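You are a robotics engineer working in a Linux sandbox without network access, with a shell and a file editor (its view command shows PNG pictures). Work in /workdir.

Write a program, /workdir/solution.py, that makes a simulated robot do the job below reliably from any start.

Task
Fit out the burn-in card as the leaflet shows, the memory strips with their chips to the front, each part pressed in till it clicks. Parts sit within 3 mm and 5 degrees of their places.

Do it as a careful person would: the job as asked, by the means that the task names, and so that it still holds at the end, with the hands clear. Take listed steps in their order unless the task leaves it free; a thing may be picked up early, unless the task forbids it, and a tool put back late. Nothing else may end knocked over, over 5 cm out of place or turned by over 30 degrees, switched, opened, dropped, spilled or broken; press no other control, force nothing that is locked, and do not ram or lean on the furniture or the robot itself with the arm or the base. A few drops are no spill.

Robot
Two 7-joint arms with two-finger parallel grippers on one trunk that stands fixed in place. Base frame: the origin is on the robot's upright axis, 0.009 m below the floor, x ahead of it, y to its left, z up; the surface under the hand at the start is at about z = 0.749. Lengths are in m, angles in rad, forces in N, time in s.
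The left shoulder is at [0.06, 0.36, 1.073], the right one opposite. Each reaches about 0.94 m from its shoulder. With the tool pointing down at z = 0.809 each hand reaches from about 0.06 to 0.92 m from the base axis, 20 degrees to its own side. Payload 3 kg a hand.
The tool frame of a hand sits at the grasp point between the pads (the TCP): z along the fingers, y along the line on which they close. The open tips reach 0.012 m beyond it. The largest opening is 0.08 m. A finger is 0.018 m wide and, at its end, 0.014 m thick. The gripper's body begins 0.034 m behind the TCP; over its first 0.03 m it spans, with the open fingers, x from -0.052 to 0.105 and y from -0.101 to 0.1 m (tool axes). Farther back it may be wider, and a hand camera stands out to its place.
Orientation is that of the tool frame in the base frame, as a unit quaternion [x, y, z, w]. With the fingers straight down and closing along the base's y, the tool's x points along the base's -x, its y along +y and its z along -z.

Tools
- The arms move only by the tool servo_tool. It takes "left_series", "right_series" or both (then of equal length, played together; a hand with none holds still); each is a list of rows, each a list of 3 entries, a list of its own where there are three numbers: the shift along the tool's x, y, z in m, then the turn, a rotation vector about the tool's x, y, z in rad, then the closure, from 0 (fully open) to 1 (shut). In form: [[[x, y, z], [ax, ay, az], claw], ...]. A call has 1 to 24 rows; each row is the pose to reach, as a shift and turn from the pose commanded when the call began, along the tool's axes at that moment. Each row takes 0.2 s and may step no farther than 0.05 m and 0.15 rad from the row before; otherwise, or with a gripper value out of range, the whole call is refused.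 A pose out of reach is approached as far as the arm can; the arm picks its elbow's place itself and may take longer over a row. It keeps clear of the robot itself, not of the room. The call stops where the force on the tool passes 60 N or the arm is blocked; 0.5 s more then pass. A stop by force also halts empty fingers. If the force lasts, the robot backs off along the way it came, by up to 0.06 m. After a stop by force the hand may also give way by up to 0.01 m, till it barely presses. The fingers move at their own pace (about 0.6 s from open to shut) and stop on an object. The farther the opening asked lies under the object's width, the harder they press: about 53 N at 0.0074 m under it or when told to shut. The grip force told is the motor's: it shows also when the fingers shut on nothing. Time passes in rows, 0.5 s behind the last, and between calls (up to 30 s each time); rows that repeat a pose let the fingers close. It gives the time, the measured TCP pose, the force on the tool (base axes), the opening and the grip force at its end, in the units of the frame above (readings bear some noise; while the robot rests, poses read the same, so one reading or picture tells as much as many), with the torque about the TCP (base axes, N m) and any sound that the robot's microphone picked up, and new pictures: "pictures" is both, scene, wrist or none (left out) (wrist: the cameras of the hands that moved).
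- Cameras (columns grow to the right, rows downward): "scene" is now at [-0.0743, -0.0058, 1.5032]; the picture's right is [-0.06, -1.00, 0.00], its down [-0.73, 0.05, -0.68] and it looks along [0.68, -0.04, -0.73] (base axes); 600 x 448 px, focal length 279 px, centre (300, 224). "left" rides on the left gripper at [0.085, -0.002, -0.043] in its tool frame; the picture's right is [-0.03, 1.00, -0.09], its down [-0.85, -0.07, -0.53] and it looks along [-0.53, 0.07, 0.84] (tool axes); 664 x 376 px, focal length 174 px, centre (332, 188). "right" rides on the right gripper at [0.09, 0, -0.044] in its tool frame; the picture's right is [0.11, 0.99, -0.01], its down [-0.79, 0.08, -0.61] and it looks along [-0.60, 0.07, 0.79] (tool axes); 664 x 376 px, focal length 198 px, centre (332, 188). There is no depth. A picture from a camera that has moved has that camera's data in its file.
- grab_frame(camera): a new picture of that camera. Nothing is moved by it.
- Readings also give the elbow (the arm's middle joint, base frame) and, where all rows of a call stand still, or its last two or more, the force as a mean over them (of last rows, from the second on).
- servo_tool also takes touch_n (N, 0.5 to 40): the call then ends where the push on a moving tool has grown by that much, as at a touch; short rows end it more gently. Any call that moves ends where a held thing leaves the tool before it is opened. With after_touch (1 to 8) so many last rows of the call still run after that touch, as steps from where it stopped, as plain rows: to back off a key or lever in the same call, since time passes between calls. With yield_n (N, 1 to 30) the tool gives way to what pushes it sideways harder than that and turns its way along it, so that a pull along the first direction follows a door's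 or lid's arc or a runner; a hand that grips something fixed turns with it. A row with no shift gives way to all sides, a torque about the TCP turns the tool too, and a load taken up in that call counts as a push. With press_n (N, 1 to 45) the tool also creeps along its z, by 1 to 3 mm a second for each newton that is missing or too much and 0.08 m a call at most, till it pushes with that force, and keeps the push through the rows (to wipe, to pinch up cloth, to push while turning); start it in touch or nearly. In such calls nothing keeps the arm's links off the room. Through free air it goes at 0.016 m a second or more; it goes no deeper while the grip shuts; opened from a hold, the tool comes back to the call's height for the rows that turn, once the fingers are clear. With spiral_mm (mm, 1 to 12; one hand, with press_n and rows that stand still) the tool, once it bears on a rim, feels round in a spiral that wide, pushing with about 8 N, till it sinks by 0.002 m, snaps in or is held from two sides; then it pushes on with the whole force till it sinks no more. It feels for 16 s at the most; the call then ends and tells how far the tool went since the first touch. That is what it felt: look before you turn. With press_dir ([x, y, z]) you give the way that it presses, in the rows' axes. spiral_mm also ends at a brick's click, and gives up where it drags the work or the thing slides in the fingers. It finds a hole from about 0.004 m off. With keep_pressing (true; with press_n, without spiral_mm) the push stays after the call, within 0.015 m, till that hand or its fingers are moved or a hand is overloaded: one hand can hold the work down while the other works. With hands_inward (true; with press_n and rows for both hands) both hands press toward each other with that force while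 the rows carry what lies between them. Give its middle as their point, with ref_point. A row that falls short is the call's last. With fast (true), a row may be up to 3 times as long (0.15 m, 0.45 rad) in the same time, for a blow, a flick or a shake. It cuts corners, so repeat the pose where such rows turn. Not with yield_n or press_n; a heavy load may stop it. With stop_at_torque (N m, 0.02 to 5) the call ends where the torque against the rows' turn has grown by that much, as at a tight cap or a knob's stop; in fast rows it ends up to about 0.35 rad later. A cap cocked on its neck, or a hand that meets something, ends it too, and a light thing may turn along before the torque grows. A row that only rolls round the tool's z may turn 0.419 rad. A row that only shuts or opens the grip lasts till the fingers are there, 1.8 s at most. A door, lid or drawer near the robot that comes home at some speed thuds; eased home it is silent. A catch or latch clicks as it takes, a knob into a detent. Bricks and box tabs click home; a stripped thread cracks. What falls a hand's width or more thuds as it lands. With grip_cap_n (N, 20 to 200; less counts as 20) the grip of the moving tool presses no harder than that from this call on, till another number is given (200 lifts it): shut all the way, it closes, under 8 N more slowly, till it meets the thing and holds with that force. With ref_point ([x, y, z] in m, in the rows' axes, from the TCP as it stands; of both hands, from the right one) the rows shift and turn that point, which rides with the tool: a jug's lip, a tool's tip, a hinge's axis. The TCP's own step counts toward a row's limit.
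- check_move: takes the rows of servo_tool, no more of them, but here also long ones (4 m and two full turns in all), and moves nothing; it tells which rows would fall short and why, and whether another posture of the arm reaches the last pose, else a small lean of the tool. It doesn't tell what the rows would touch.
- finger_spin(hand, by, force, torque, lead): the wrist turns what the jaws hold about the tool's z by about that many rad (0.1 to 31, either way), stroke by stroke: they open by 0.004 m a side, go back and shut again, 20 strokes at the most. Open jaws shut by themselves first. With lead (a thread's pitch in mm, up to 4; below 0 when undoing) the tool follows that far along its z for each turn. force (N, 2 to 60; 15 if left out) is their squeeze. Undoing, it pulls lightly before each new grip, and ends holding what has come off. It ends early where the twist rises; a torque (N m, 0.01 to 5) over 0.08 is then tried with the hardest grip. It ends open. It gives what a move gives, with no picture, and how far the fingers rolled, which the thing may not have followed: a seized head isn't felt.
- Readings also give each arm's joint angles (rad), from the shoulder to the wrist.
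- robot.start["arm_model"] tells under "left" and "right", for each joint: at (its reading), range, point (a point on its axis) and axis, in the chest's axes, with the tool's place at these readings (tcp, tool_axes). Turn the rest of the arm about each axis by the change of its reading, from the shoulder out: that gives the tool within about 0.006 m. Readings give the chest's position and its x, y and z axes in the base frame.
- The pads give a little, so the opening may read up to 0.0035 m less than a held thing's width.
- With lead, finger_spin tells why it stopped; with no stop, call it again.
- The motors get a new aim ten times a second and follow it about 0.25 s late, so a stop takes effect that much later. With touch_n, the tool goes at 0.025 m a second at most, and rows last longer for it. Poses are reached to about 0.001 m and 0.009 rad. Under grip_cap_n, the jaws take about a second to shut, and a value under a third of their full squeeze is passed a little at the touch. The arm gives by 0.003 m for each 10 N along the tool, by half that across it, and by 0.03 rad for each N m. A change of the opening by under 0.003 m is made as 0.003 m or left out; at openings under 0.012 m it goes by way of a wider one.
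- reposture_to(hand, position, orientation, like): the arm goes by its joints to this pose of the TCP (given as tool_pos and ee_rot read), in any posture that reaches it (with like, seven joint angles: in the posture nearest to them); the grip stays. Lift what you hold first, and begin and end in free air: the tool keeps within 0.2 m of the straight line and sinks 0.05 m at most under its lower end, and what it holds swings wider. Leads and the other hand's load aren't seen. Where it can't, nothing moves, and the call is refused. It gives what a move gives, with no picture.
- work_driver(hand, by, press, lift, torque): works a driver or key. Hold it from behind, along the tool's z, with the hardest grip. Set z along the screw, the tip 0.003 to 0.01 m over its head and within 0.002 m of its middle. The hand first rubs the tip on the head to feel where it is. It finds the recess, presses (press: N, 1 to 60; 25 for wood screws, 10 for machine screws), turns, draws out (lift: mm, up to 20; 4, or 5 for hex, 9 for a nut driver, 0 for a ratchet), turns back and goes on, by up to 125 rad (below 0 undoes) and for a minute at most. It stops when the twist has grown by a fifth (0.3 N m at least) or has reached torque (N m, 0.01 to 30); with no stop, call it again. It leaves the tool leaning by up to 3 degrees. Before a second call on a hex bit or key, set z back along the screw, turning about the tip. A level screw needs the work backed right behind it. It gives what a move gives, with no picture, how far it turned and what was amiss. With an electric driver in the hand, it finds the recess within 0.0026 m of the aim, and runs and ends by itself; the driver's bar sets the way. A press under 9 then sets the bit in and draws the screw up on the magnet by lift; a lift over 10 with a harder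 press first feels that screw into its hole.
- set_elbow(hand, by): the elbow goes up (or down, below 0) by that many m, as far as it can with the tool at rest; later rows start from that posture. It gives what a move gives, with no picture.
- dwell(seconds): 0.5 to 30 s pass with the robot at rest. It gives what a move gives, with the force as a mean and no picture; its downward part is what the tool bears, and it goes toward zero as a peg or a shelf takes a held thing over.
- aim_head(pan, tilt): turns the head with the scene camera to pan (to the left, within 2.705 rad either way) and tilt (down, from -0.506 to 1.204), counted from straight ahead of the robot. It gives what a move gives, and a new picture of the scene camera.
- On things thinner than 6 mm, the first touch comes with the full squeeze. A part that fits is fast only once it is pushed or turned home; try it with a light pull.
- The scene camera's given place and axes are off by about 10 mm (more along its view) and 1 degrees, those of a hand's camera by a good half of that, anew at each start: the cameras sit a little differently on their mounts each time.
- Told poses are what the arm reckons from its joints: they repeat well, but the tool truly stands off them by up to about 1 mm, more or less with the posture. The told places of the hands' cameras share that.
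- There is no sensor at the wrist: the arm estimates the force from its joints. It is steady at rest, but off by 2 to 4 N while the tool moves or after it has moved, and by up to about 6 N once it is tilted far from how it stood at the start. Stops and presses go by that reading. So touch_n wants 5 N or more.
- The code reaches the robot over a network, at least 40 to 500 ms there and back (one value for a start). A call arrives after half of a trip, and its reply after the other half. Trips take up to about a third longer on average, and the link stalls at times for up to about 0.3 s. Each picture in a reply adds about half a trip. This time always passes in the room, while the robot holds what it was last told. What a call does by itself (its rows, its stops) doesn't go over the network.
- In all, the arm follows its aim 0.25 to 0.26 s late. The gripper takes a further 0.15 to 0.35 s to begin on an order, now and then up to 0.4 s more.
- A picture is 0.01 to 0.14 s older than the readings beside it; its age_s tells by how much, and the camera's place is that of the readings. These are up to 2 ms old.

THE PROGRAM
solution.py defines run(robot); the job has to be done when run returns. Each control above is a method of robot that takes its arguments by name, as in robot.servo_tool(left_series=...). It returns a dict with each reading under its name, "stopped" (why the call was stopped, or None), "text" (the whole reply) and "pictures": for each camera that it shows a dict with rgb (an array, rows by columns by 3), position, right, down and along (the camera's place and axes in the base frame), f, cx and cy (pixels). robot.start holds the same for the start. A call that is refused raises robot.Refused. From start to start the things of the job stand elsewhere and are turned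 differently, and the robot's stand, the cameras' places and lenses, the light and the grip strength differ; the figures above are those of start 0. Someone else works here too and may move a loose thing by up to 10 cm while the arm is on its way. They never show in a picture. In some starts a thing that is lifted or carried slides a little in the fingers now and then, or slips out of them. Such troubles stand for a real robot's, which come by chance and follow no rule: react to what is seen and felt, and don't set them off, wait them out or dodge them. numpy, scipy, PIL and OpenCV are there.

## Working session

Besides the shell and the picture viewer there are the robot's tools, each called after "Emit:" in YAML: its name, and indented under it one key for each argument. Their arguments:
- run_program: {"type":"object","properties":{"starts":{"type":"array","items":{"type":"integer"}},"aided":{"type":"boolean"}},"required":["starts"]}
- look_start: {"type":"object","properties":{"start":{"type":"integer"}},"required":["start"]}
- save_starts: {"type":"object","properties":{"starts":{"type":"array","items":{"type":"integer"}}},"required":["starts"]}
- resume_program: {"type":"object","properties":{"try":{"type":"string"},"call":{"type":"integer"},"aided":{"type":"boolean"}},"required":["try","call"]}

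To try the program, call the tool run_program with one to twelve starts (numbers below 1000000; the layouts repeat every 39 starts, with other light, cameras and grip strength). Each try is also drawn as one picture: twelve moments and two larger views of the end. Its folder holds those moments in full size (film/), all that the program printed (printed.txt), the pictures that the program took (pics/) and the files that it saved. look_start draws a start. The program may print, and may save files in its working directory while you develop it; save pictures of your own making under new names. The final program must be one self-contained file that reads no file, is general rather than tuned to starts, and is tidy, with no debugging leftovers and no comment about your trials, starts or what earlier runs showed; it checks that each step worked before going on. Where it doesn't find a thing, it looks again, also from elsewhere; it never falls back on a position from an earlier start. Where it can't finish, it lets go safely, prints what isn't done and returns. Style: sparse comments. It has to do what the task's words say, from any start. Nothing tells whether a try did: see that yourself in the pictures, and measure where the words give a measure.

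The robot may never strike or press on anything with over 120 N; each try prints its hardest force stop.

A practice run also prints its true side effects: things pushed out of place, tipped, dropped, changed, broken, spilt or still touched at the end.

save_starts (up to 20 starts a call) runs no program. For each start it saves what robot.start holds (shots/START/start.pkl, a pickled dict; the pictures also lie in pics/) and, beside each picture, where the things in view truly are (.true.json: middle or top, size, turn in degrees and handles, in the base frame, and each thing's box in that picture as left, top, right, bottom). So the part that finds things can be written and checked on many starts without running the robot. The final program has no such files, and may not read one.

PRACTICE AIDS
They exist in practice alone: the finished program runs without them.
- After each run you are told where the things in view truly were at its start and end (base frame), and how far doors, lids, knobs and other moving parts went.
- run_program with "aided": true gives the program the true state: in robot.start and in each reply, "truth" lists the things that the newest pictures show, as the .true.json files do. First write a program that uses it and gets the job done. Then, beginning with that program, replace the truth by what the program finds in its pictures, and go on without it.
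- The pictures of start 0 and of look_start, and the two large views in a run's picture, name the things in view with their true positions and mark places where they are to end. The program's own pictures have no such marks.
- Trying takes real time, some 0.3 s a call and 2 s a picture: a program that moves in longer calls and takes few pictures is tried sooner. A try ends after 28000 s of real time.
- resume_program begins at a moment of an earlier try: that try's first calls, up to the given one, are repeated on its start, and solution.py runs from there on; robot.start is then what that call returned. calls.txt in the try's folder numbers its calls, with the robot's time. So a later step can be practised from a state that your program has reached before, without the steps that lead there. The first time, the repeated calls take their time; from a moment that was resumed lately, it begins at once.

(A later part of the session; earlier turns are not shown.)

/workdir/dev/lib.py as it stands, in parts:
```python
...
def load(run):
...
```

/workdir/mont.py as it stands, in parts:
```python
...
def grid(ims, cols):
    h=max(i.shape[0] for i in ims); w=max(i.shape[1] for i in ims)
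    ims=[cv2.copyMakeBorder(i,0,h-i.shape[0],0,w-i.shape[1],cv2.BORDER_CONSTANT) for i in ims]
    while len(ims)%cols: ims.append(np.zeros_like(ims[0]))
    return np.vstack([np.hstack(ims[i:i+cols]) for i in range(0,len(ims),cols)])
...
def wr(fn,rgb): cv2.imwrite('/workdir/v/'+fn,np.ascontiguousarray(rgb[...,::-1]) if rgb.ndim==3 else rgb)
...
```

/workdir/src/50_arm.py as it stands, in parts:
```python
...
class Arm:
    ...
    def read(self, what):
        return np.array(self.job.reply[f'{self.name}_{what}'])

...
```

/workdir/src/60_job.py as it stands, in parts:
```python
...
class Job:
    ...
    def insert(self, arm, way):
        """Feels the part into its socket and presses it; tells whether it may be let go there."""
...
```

View /workdir/runs/038_start30/film.png

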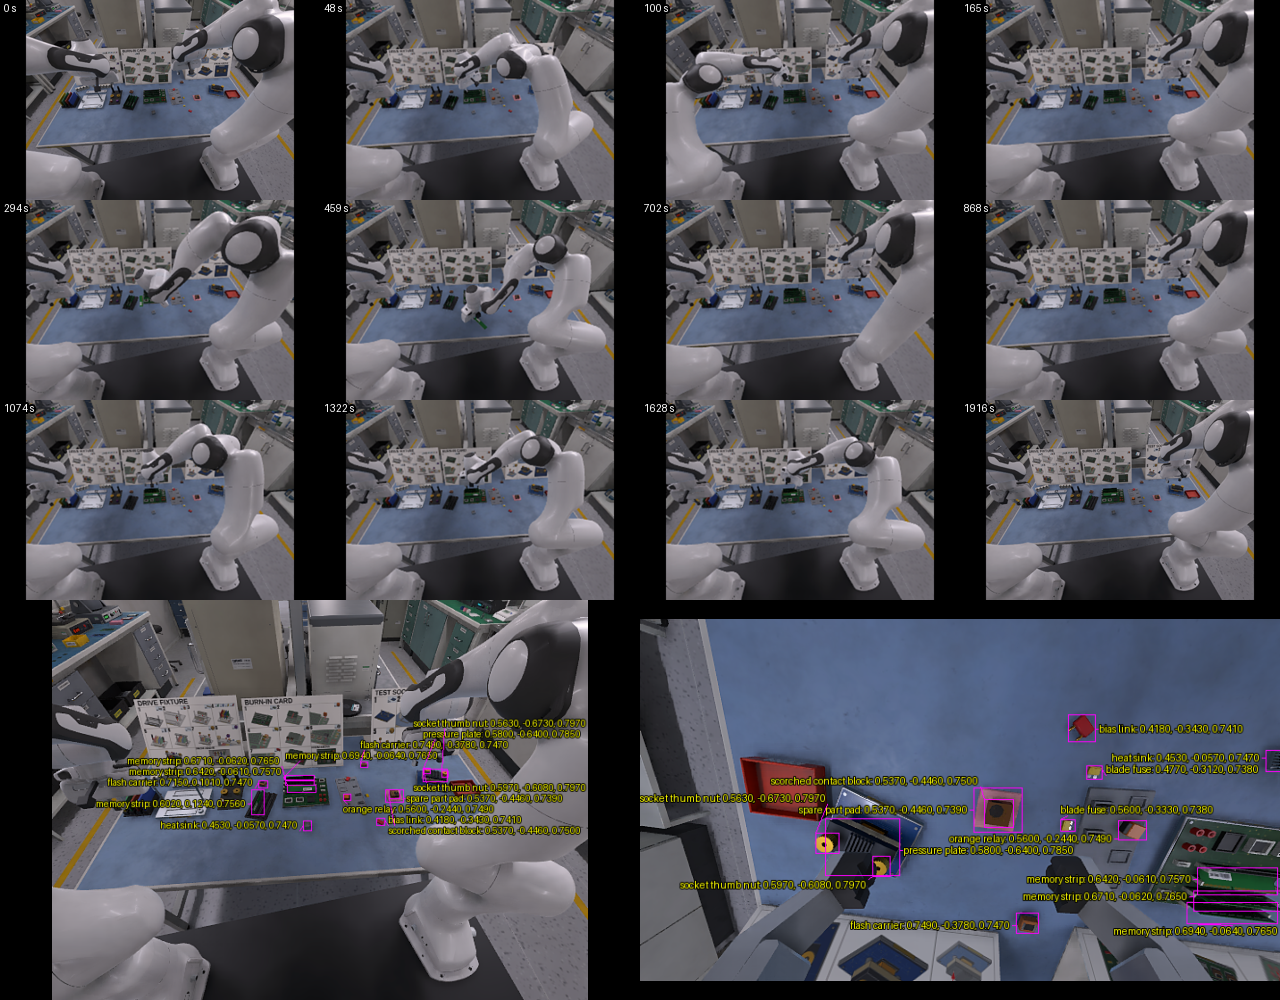

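```bash
cd /workdir && ls runs/038_start30/pics/*.png | wc -l; ls runs/038_start30/pics | sed -n 7,12p; cat runs/038_start30/pics/010_*.json | head -c 600; python3 - <<'E'
import glob,json,os
C=[l.split() for l in open('/workdir/runs/038_start30/calls.txt')]
G=[c for c in C if c[-1]=='grab_frame']
F=sorted((f for f in glob.glob('/workdir/runs/038_start30/pics/*.json') if not os.path.basename(f).startswith('000') and 'true' not in f),key=lambda f:int(os.path.basename(f).split('_')[0]))
print(len(G),len(F)); last=None; out=[]
for g,f in list(zip(G,F))[50:190]:
    d=json.load(open(f)); p=[round(x*1000) for x in d['position']]
    if last is None or sum(abs(a-b) for a,b in zip(p,last))>60: out.append(f"{os.path.basename(f)[:5]} c{g[0]} t{float(g[1]):.0f} {p[0]},{p[1]},{p[2]}")
    last=p
print(' | '.join(out))
E
```

```text
301
004_right.json
004_right.png
006_right.json
006_right.png
008_right.json
008_right.png
298 298
173_l c146 t222 587,118,918 | 178_l c151 t227 674,183,870 | 185_l c157 t235 510,107,895 | 190_l c162 t242 549,49,882 | 195_l c166 t249 622,189,883 | 201_r c171 t264 518,112,859 | 215_r c184 t285 320,-300,969 | 220_r c189 t290 304,-101,974 | 226_r c194 t295 460,-188,973 | 231_r c199 t299 423,-320,973 | 236_r c204 t304 409,-497,973 | 241_r c209 t308 670,-533,972 | 247_r c214 t313 580,-350,973 | 252_r c219 t317 686,-377,973 | 257_r c224 t323 782,-202,973 | 267_l c233 t338 730,-20,970 | 272_l c238 t343 787,164,970 | 278_l c243 t348 512,178,970 | 283_l c248 t352 480,9,970 | 288_l c253 t358 314,98,970 | 294_l c258 t368 607,46,910 | 299_l c263 t375 529,46,887 | 304_l c268 t381 675,126,862 | 310_l c273 t388 598,131,911 | 315_l c278 t394 684,197,862 | 321_l c284 t402 521,120,887 | 326_l c289 t409 568,48,882 | 331_l c293 t416 608,202,882 | 336_r c297 t435 455,38,842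 | 358_r c317 t483 356,-98,915 | 363_r c322 t491 467,-61,867 | 369_r c328 t501 286,-58,892 | 377_l c335 t520 328,-115,836 | 394_r c351 t550 438,-188,859 | 396_r c353 t552 557,-188,858 | 398_r c355 t553 528,-144,884 | 411_r c367 t584 681,-137,907 | 434_l c389 t632 444,37,939 | 450_r c404 t660 297,-207,969 | 455_r c409 t664 333,-105,974 | 461_r c414 t668 408,-145,974 | 466_r c419 t673 433,-302,973 | 471_r c424 t678 378,-471,974 | 476_r c429 t683 689,-496,974 | 481_r c434 t687 586,-336,974 | 486_r c439 t691 707,-350,974 | 491_r c444 t695 775,-174,973 | 502_l c454 t714 810,-2,970 | 508_l c460 t726 755,183,970 | 514_l c466 t736 570,201,970 | 520_l c471 t740 444,81,969 | 525_l c476 t746 272,90,970 | 531_r c482 t764 688,-84,937 | 536_r c487 t771 608,-88,914 | 541_r c492 t777 721,-183,888 | 547_r c497 t785 769,-96,898 | 551_r c501 t792 611,-63,898 | 554_r c504 t804 678,-162,870 | 578_r c527 t840 660,-86,923 | 583_r c532 t847 580,-77,900 | 588_r c537 t854 715,-176,874 | 596_l c544 t874 596,131,918 | 601_l c549 t879 658,218,870 | 606_l c554 t885 520,124,895 | 611_l c559 t893 574,46,883 | 615_l c563 t900 630,198,882 | 622_r c569 t914 525,132,866 | 632_r c579 t933 658,-152,886 | 652_l c598 t966 595,130,917 | 657_l c603 t971 674,206,870 | 663_l c609 t979 520,110,894 | 668_l c614 t986 568,60,883 | 672_l c618 t993 618,210,882 | 678_r c624 t1006 708,97,836 | 689_r c634 t1024 633,-166,859 | 712_r c657 t1068 643,-82,936cat: 'runs/038_start30/pics/010_*.json': No such file or directory
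```

```bash
cd /workdir && ls runs/038_start30/pics | grep png | awk -F_ '$1>=545 && $1<800' | tr '\n' ' '; cat mont.py | head -30; python3 - <<'E'
import sys; sys.path.insert(0,'/workdir')
from mont import *
import cv2,glob
def im(n):
    f=glob.glob(f'/workdir/runs/038_start30/pics/{n:03d}_*.png')[0]; a=cv2.imread(f)[...,::-1].copy()[20:340,120:540].copy(); cv2.putText(a,str(n),(5,20),0,.7,(255,255,0),2); return a
wr('a.png',grid([im(n) for n in (531,554,578,632,689,712)],3))
E
```

```text
547_right.png 551_right.png 554_right.png 561_right.png 564_right.png 567_right.png 578_right.png 580_right.png 583_right.png 585_right.png 588_right.png 590_right.png 596_left.png 598_left.png 601_left.png 603_left.png 606_left.png 608_left.png 611_left.png 615_left.png 622_right.png 629_right.png 632_right.png 634_right.png 652_left.png 654_left.png 657_left.png 659_left.png 663_left.png 665_left.png 668_left.png 672_left.png 678_right.png 686_right.png 689_right.png 691_right.png 712_right.png 714_right.png 718_right.png 720_right.png 723_right.png 725_right.png 728_right.png 732_right.png 739_left.png 752_right.png 754_right.png 757_right.png 759_right.png 762_right.png 764_right.png 767_right.png 771_right.png 778_left.png 787_right.png 789_right.png 792_right.png 794_right.png 798_right.png import cv2, numpy as np, pickle, sys, glob
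def last_run(k=-1): return sorted(glob.glob('/workdir/runs/*'))[k]
def grid(ims, cols):
    h=max(i.shape[0] for i in ims); w=max(i.shape[1] for i in ims)
    ims=[cv2.copyMakeBorder(i,0,h-i.shape[0],0,w-i.shape[1],cv2.BORDER_CONSTANT) for i in ims]
    while len(ims)%cols: ims.append(np.zeros_like(ims[0]))
    return np.vstack([np.hstack(ims[i:i+cols]) for i in range(0,len(ims),cols)])
def up(im,s): return cv2.resize(np.ascontiguousarray(im),None,fx=s,fy=s,interpolation=cv2.INTER_CUBIC)
def wr(fn,rgb): cv2.imwrite('/workdir/v/'+fn,np.ascontiguousarray(rgb[...,::-1]) if rgb.ndim==3 else rgb)
def pics(run): return [r['pictures'][c] for n,c,r in pickle.load(open(run+'/log.pkl','rb'))]
```

View /workdir/v/a.png

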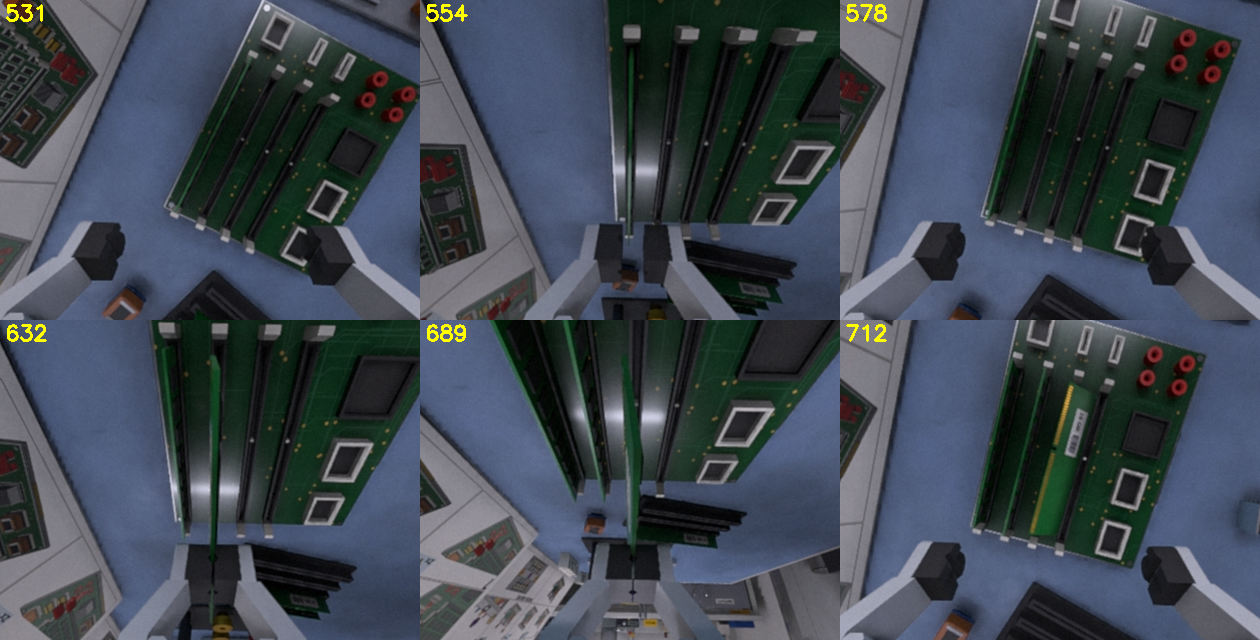

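```bash
cd /workdir && sed -n 622,660p runs/038_start30/calls.txt | tr '\n' ';'; cat > solution.py <<'E'
import numpy as np, pickle
def run(robot):
    r = robot.start
    print({k: r[k] for k in r if k.startswith('right_') and 'joint' not in k})
    r = robot.grab_frame(camera='right')
    for t in r['truth']:
        if t['name'] in ('memory strip', 'burn-in card'): print({k: v for k, v in t.items() if k != 'box'})
E
```

```text
622 1004.6 s servo_tool;623 1005.8 s servo_tool;624 1006.0 s grab_frame;625 1007.1 s servo_tool;626 1009.3 s servo_tool;627 1011.9 s servo_tool;628 1013.4 s servo_tool;629 1017.4 s servo_tool;630 1019.0 s servo_tool;631 1019.1 s grab_frame;632 1019.4 s check_move;633 1023.6 s servo_tool;634 1023.8 s grab_frame;635 1026.7 s servo_tool;636 1026.8 s grab_frame;637 1028.4 s servo_tool;638 1029.5 s servo_tool;639 1032.3 s servo_tool;640 1034.1 s servo_tool;641 1036.1 s servo_tool;642 1038.0 s servo_tool;643 1039.6 s servo_tool;644 1041.6 s servo_tool;645 1043.4 s servo_tool;646 1044.6 s servo_tool;647 1046.5 s servo_tool;648 1050.9 s servo_tool;649 1052.3 s servo_tool;650 1056.5 s servo_tool;651 1058.6 s servo_tool;652 1059.4 s servo_tool;653 1061.2 s servo_tool;654 1061.4 s check_move;655 1065.8 s servo_tool;656 1067.5 s servo_tool;657 1067.6 s grab_frame;658 1068.9 s servo_tool;659 1069.0 s grab_frame;660 1069.2 s check_move;
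```

Emit:
resume_program:
  try: "038_start30"
  call: 636
  aided: true

```text
start 30: the program ran to its end; ended at 1027 s after 1 calls; force stops 0; side effects: bi strip0 is still touched; picture: runs/039_start30/film.png
truly, at the start (base frame, m): memory strip middle [0.611, 0.141, 0.756], turned -24.0 degrees; memory strip middle [0.602, 0.122, 0.756], turned 156.0 degrees; memory strip middle [0.593, 0.102, 0.756], turned 156.0 degrees; memory strip middle [0.584, 0.082, 0.756], turned 156.0 degrees; flash carrier middle [0.749, -0.378, 0.747], turned 79.0 degrees; flash carrier middle [0.715, 0.101, 0.747], turned -114.0 degrees; heat sink middle [0.453, -0.057, 0.747], turned 98.0 degrees; orange relay middle [0.56, -0.244, 0.749], turned 162.0 degrees; blade fuse middle [0.56, -0.333, 0.738], turned -4.0 degrees; bias link middle [0.67, -0.275, 0.747], turned -41.0 degrees; bias link middle [0.418, -0.343, 0.741], turned -136.0 degrees; plug holder middle [0.593, -0.268, 0.744], turned -92.0 degrees; scorched contact block middle [0.537, -0.446, 0.75], turned -97.0 degrees; cube sensor middle [0.627, 0.219, 0.753], turned -97.0 degrees; round sensor middle [0.633, 0.269, 0.759], turned -97.0 degrees; spare part pad middle [0.537, -0.446, 0.739], turned -97.0 degrees
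truly, at the end (base frame, m): memory strip middle [0.646, -0.075, 0.784], turned -96.0 degrees; memory strip middle [0.602, 0.124, 0.756], turned 157.0 degrees; memory strip middle [0.667, -0.077, 0.765], turned -96.0 degrees; memory strip middle [0.69, -0.08, 0.765], turned -96.0 degrees; flash carrier middle [0.749, -0.378, 0.747], turned 79.0 degrees; flash carrier middle [0.715, 0.101, 0.747], turned -114.0 degrees; heat sink middle [0.453, -0.057, 0.747], turned 98.0 degrees; orange relay middle [0.56, -0.244, 0.749], turned 162.0 degrees; bias link middle [0.67, -0.275, 0.747], turned -41.0 degrees; bias link middle [0.418, -0.343, 0.741], turned -136.0 degrees; burn-in card middle [0.624, -0.094, 0.752], turned -96.0 degrees; memory strip holder middle [0.597, 0.113, 0.744], turned -113.0 degrees; plug holder middle [0.593, -0.268, 0.744], turned -92.0 degrees; burn-in card leaflet middle [0.895, -0.078, 0.876], turned -98.0 degrees; fixture plate middle [0.669, 0.424, 0.797], turned -97.0 degrees; clamp thumb nut middle [0.682, 0.211, 0.752], turned -97.0 degrees
{'right_tool_pos': [0.6455, -0.0715, 0.8065], 'right_ee_rot': [-0.659, 0.732, 0.117, 0.13], 'right_ft_force': [0.1, -0.7, 0.5], 'right_ft_torque': [-0.04, 0.31, 0.12], 'right_opening': 0.0006, 'right_grasp_force': 61.7, 'right_elbow': [0.3389, -0.3781, 1.2411]}
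{'name': 'memory strip', 'centre': [0.646, -0.075, 0.784], 'size': [0.124, 0.003, 0.029], 'yaw': -96.0, 'tilt': 6, 'foot_top_z': [0.769, 0.799]}
{'name': 'memory strip', 'centre': [0.602, 0.124, 0.756], 'size': [0.124, 0.003, 0.029], 'yaw': 157.0, 'tilt': 1, 'foot_top_z': [0.742, 0.771]}
{'name': 'memory strip', 'centre': [0.667, -0.077, 0.765], 'size': [0.124, 0.003, 0.029], 'yaw': -96.0, 'tilt': 0, 'foot_top_z': [0.751, 0.78]}
{'name': 'memory strip', 'centre': [0.69, -0.08, 0.765], 'size': [0.124, 0.003, 0.029], 'yaw': -96.0, 'tilt': 0, 'foot_top_z': [0.751, 0.78]}
{'name': 'burn-in card', 'centre': [0.624, -0.094, 0.752], 'size': [0.195, 0.158, 0.031], 'yaw': -96.0, 'tilt': 0, 'foot_top_z': [0.736, 0.768]}
```

```bash
cd /workdir && python3 - <<'E'
import glob,re,numpy as np,collections
rows=[]
for r in sorted(glob.glob('runs/03*/log.txt')+glob.glob('runs/02[3-9]*/log.txt')):
    kind=None
    for l in open(r).read().split('\n'):
        if l[:1].isalpha() and ' t ' in l: kind=l.split()[0]
        if l.startswith('  fingertips'): print(r[5:17],kind,l)
        if kind!='strip': continue
        if l.startswith('  pick'): g=np.array(re.search(r'grip \[(.*?)\]',l)[1].split(),float); tilt=int(re.search(r'tilt (\d+)',l)[1]); how='pick'
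        if l.startswith('  taker'): a=re.findall(r'\[(.*?)\]',l); g=np.array(a[0].split(),float); tilt=round(np.degrees(np.arccos(-float(a[1].split()[2])))); how='take'
        if l.startswith('  closed'): gap,force=l.split()[2:4]
        if l.startswith('  touch'): t=re.findall(r'\[(.*?)\]',l)[0].split()
        if l.startswith('  pressed'): rows.append((round(g[2]),tilt,how,gap,force,t[2],'True' in l,r[5:17]))
print(collections.Counter((r[0],r[1],r[6]) for r in rows))
for r in sorted(rows):
    if r[0]>14 or not r[6]: print(r)
E
python3 - <<'E'
import sys; sys.path.insert(0,'/workdir')
from mont import *
import cv2,glob,json,os
F=sorted((f for f in glob.glob('/workdir/runs/038_start30/pics/*.png') if int(os.path.basename(f).split('_')[0])>=712),key=lambda f:int(os.path.basename(f).split('_')[0]))
def im(f):
    a=cv2.imread(f)[...,::-1].copy()[30:310,180:500].copy(); a=(255*(a/255)**.7).astype(np.uint8); cv2.putText(a,os.path.basename(f)[:6],(5,20),0,.6,(255,255,0),2); return a
wr('a.png',grid([im(F[k]) for k in (0,8,9,17,18,26,27,35)],4))
E
```

```text
024_start13/ relay   fingertips 0.7928152074592845
024_start13/ fuse   fingertips 0.4572934340842494
024_start13/ fuse   fingertips -1.0122327434941099
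024_start14/ relay   fingertips 1.4678627526662922
024_start9/l relay   fingertips -0.7941215455899737
029_start15/ link   fingertips 2.8816378478960587
029_start19/ sink   fingertips 0.1499357605939622
030_start49/ fuse   fingertips 0.5319804403543458
031_start51/ sink   fingertips 0.041626143076200606
034_start20/ sink   fingertips 1.685394277122441
034_start22/ sink   fingertips 0.6621285231241245
034_start23/ sink   fingertips 0.3733532958253818
Counter({(10, 0, True): 42, (11, 10, True): 21, (10, 10, True): 19, (9, 20, True): 12, (16, 0, True): 10, (14, 0, True): 10, (8, 0, True): 9, (13, 10, True): 9, (18, 20, True): 7, (8, 10, True): 6, (14, 10, True): 5, (13, 0, True): 5, (19, 0, True): 4, (8, 11, True): 4, (9, 10, True): 3, (11, 0, True): 3, (14, 20, True): 3, (9, 20, False): 3, (19, 10, True): 3, (13, 0, False): 3, (8, 20, True): 2, (11, 20, True): 2, (10, 30, True): 2, (17, 10, False): 2, (9, 30, True): 2, (16, 10, True): 2, (11, 30, True): 2, (20, 10, True): 1, (8, 0, False): 1, (16, 30, True): 1, (19, 10, False): 1, (17, 30, True): 1, (17, 10, True): 1, (12, 20, True): 1, (8, 20, False): 1, (19, 0, False): 1, (15, 20, True): 1, (12, 0, True): 1, (8, 36, True): 1, (12, 10, True): 1, (17, 20, True): 1})
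(8, 0, 'pick', '2.4', '23.9', '8.3', False, '025_start17/')
(8, 20, 'take', '2.2', '49.2', '5.3', False, '031_start39/')
(9, 20, 'take', '2.2', '23.9', '11.8', False, '025_start17/')
(9, 20, 'take', '2.2', '32.8', '7.8', False, '033_start92/')
(9, 20, 'take', '2.2', '49.2', '7.8', False, '031_start39/')
(13, 0, 'pick', '1.8', '39.1', '10.', False, '032_start94/')
(13, 0, 'pick', '1.8', '39.1', '7.8', False, '032_start94/')
(13, 0, 'pick', '1.8', '39.1', '8.', False, '032_start94/')
(15, 20, 'pick', '1.8', '42.6', '6.5', True, '031_start53/')
(16, 0, 'pick', '1.3', '68.0', '0.7', True, '025_start16/')
(16, 0, 'pick', '1.4', '59.0', '1.2', True, '023_start7/l')
(16, 0, 'pick', '1.4', '61.4', '6.2', True, '025_start18/')
(16, 0, 'pick', '1.4', '61.7', '0.7', True, '024_start12/')
(16, 0, 'pick', '1.6', '50.5', '4.1', True, '030_start44/')
(16, 0, 'pick', '1.7', '39.8', '4.3', True, '025_start15/')
(16, 0, 'pick', '1.8', '29.8', '6.', True, '035_start25/')
(16, 0, 'pick', '2.0', '25.8', '5.6', True, '024_start9/l')
(16, 0, 'pick', '2.0', '26.1', '5.3', True, '023_start9/l')
(16, 0, 'pick', '2.2', '21.3', '8.', True, '023_start10/')
(16, 10, 'pick', '2.2', '20.6', '4.3', True, '033_start133')
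(16, 10, 'pick', '2.2', '21.0', '4.', True, '033_start133')
(16, 30, 'pick', '1.5', '67.6', '0.3', True, '027_start16/')
(17, 10, 'pick', '1.7', '40.5', '0.6', True, '029_start15/')
(17, 10, 'pick', '1.8', '31.0', '11.2', False, '032_start47/')
(17, 10, 'pick', '1.8', '31.0', '12.8', False, '032_start47/')
(17, 20, 'pick', '1.8', '26.5', '8.8', True, '034_start22/')
(17, 30, 'pick', '1.5', '46.2', '1.5', True, '028_start55/')
(18, 20, 'pick', '1.4', '35.9', '1.4', True, '028_start42/')
(18, 20, 'pick', '1.5', '65.9', '1.3', True, '031_start52/')
(18, 20, 'pick', '1.5', '67.5', '0.4', True, '027_start16/')
(18, 20, 'pick', '1.7', '48.5', '2.3', True, '023_start11/')
(18, 20, 'pick', '2.0', '24.1', '5.7', True, '029_start17/')
(18, 20, 'pick', '2.0', '26.3', '6.4', True, '024_start9/l')
(18, 20, 'pick', '2.2', '21.8', '4.3', True, '033_start133')
(19, 0, 'pick', '1.5', '20.2', '6.2', True, '027_start46/')
(19, 0, 'pick', '1.5', '39.2', '2.5', True, '032_start94/')
(19, 0, 'pick', '1.6', '35.8', '6.4', True, '031_start51/')
(19, 0, 'pick', '1.6', '35.8', '8.3', False, '031_start51/')
(19, 0, 'pick', '1.8', '24.0', '5.', True, '025_start17/')
(19, 10, 'pick', '1.3', '45.7', '6.4', True, '028_start55/')
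(19, 10, 'pick', '1.3', '66.2', '6.', True, '031_start52/')
(19, 10, 'pick', '1.5', '35.4', '4.2', True, '034_start21/')
(19, 10, 'pick', '1.9', '19.9', '6.6', False, '027_start46/')
(20, 10, 'pick', '1.6', '24.2', '6.1', True, '025_start17/')
```

View /workdir/v/a.png

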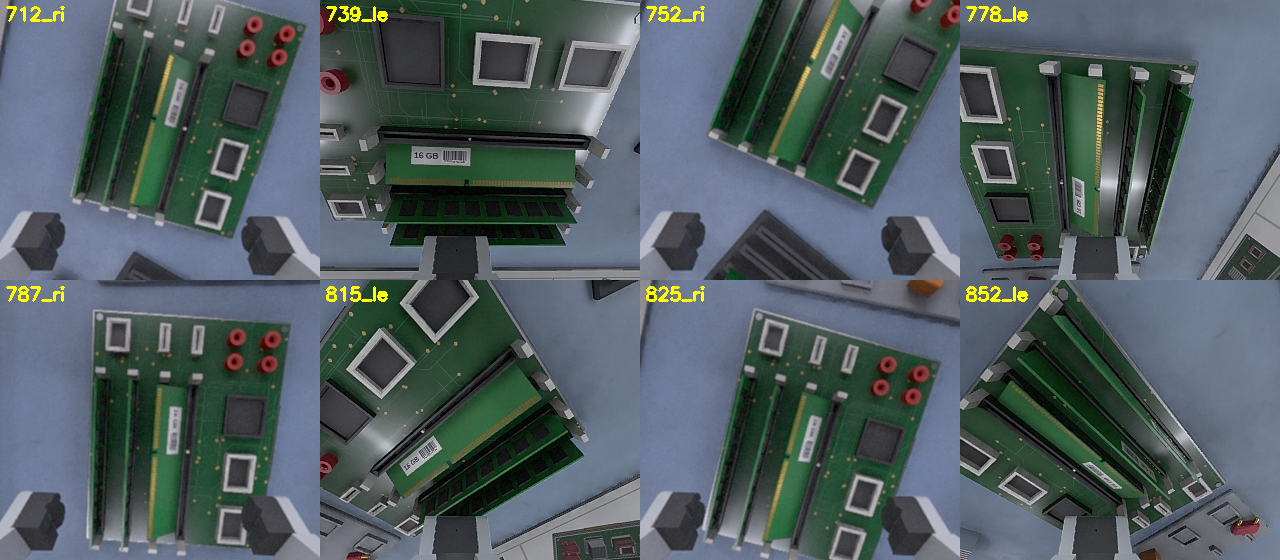

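```bash
cd /workdir && grep -h -B3 -A5 "^  dragged" runs/0[23]*/log.txt | grep -v "mem\|confirm\|TROUBLE\|  strip\|rack" | cut -c1-150 | head -50; python3 - <<'E'
import glob,re,numpy as np
v=[]
for r in sorted(glob.glob('runs/03*/log.txt')+glob.glob('runs/02[3-9]*/log.txt')):
    for l in open(r).read().split('\n'):
        if l[:1].isalpha() and ' t ' in l: kind=l.split()[0]
        if l.startswith(('  pick','  taker')): p=l[:80]
        if l.startswith('  closed') and kind=='strip':
            w,g,f=map(float,l.split()[1:4])
            if 0.2<g<3: v.append((round(g+.02*f,2),w,g,f,p))
print(len(v)); [print(x) for x in sorted(v)[:12]]
E
```

```text
  pick left 22.1 rough [53.91 10.89 0.] w 0 tilt 0 grip [-21.95 11.18 22.52] off [0.9 -0.8 -0.6] yaw -0 tilt 46/47
  drag 0.539577699866868 [0.1 -0.6 1.9]
  dragged [0.25 0.84 -2.8] [-2.6 -1.1 7.5]
strip (-22, 20, 8.1) t 757.8
--
  pick left 22.1 rough [-54.76 -5.17 0.] w 0 tilt 0 grip [-22.02 11.26 22.52] off [-0.1 -0.2 -1.2] yaw -0 tilt 46/48
  drag -0.3220433938828364 [-0.3 -0.7 2.3]
  dragged [-2.03 -0.33 -2.7] [3.2 0.2 5.8]
strip (-22, 20, 8.1) t 826.9
--
  pick left 23.5 rough [54.23 9.17 0.] w 0 tilt 0 grip [-0.1 11.3 22.52] off [0.8 -0.1 -0.] yaw -1 tilt 46/48
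  drag 0.9952051412733454 [1.9 -0.8 2.5]
  dragged [-0.09 0.27 -2.8] [-3.5 -1. 7.1]
strip (-22, 20, 8.1) t 890.4
--
  pick left 23.7 rough [54.61 6.5 0.] w 0 tilt 0 grip [21.96 11.26 22.49] off [-0.2 -0.7 -1.1] yaw 0 tilt 46/48
  drag -0.16561028841408643 [1.2 -0.1 2.7]
  dragged [0.05 -0.05 -2.8] [-4.2 -1.3 8.5]
strip (-22, 20, 8.1) t 956.0
--
  pick left 23.2 rough [-55. -0.11 0.] w 0 tilt 0 grip [0.08 11.36 22.36] off [0.1 -0.6 -0.5] yaw -0 tilt 46/48
  drag 0.32673590299202715 [0.7 -0.8 1.4]
  dragged [-2.13 -0.3 -3.] [3.5 -1.6 6.4]
strip (-22, 20, 8.1) t 1015.5
--
  pick left 24.2 rough [54.86 3.98 0.] w 0 tilt 0 grip [21.97 9.31 24.67] off [0.5 -1. -1.2] yaw -0 tilt 46/48
  drag -0.3261327493517001 [1.3 -1.9 2.9]
  dragged [0.27 -0.82 -2.9] [-6.4 1.1 8.7]
strip (-22, 20, 8.1) t 1083.6
  locate [845.43 344.99 748.94] 0.69 off [0.6 0.1 -1.] yaw -0 tilt 46/48
  pick left 26.0 rough [-55. -0.1 0.] w 0 tilt 0 grip [21.98 9. 24.52] off [0.6 0.1 -1.] yaw -0 tilt 46/48
  drag 0.27228033658570894 [0.5 -1.6 2.6]
  dragged [-1.9 -0.38 -2.7] [3.2 -1.2 5.8]
strip (-22, 20, 8.1) t 1145.6
--
  pick left 24.6 rough [-54.91 -3.08 0.] w 0 tilt 0 grip [0.02 9.34 24.62] off [0.5 -0.4 -0.8] yaw -0 tilt 46/48
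  drag 0.3893945943983681 [1.1 -1.8 0.7]
  dragged [-2.44 0.42 -2.9] [3. -0.2 6.9]
strip (-22, 20, 8.1) t 1211.9
--
  pick left 22.8 rough [54.22 9.25 0.] w 0 tilt 0 grip [0.15 11.41 22.44] off [0.3 -0.7 -0.8] yaw 0 tilt 46/48
  drag 0.03775885221079989 [1. -1.1 3.3]
  dragged [-0.21 0.43 -2.8] [-3.7 -1.1 8.3]
strip (-22, -5, 8.1) t 1275.8
--
  pick left 23.4 rough [-54.45 -7.76 0.] w 0 tilt 0 grip [-21.84 8.63 25.23] off [-0.2 0.4 -0.5] yaw -0 tilt 46/46
  drag 0.29297125455445894 [-0.1 0.1 3.1]
  dragged [-2.27 -0.84 -2.6] [2.9 -1.1 5.5]
strip (-22, -5, 8.1) t 1342.4
--
258
(0.9, 24.7, 0.9, 0.0, '  pick right 15.5 rough w 25 tilt 0 grip [-54.02 9.54 -5.88] ')
(1.9, 2.3, 1.5, 20.2, '  pick left 12.5 w 2 tilt 0 grip [0. 0. 19.] off [0.4 1.7 0.6] yaw 0 tilt 2/0')
(2.08, 2.4, 1.6, 24.2, '  pick left 11.4 w 2 tilt 10 grip [-6.55 0. 20.45] off [1.5 -1.3 -0.3] yaw -1 ti')
(2.11, 2.3, 1.4, 35.7, '  pick right 6.2 w 2 tilt 10 grip [-3.3 0. 18.71] off [-0.4 0.2 -0.9] yaw -0 til')
(2.12, 2.3, 1.4, 35.9, '  pick right 5.0 w 2 tilt 20 grip [-6.5 0. 17.85] off [0.3 0.4 -0.8] yaw -0 tilt')
(2.21, 2.3, 1.3, 45.7, '  pick left 6.2 w 2 tilt 10 grip [3.3 0. 18.71] off [-1.4 -1.3 -0.9] yaw 0 tilt ')
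(2.21, 2.3, 1.5, 35.4, '  pick left 4.7 w 2 tilt 10 grip [-3.3 0. 18.71] ')
(2.21, 2.4, 1.6, 30.7, '  pick left 4.2 w 2 tilt 10 grip [-3.3 0. 18.71] off [-0.2 0.2 0.3] yaw 0 tilt 4')
(2.28, 2.3, 1.5, 39.2, '  pick left 3.9 w 2 tilt 0 grip [0. 0. 19.] off [0.4 -0.4 -0.] yaw -1 tilt 1/0')
(2.28, 2.4, 1.8, 24.0, '  pick left 11.8 w 2 tilt 0 grip [32. 0. 19.] off [1.7 0.2 -0.3] yaw -1 tilt 2/0')
(2.3, 2.3, 1.9, 19.9, '  pick left 5.1 w 2 tilt 10 grip [-3.3 0. 18.71] off [-8.9 4.3 0.5] yaw 180 tilt')
(2.32, 2.4, 1.6, 35.8, '  pick left 8.6 w 2 tilt 0 grip [0. 0. 19.] off [1.1 0.4 0.1] yaw -1 tilt 4/0')
```

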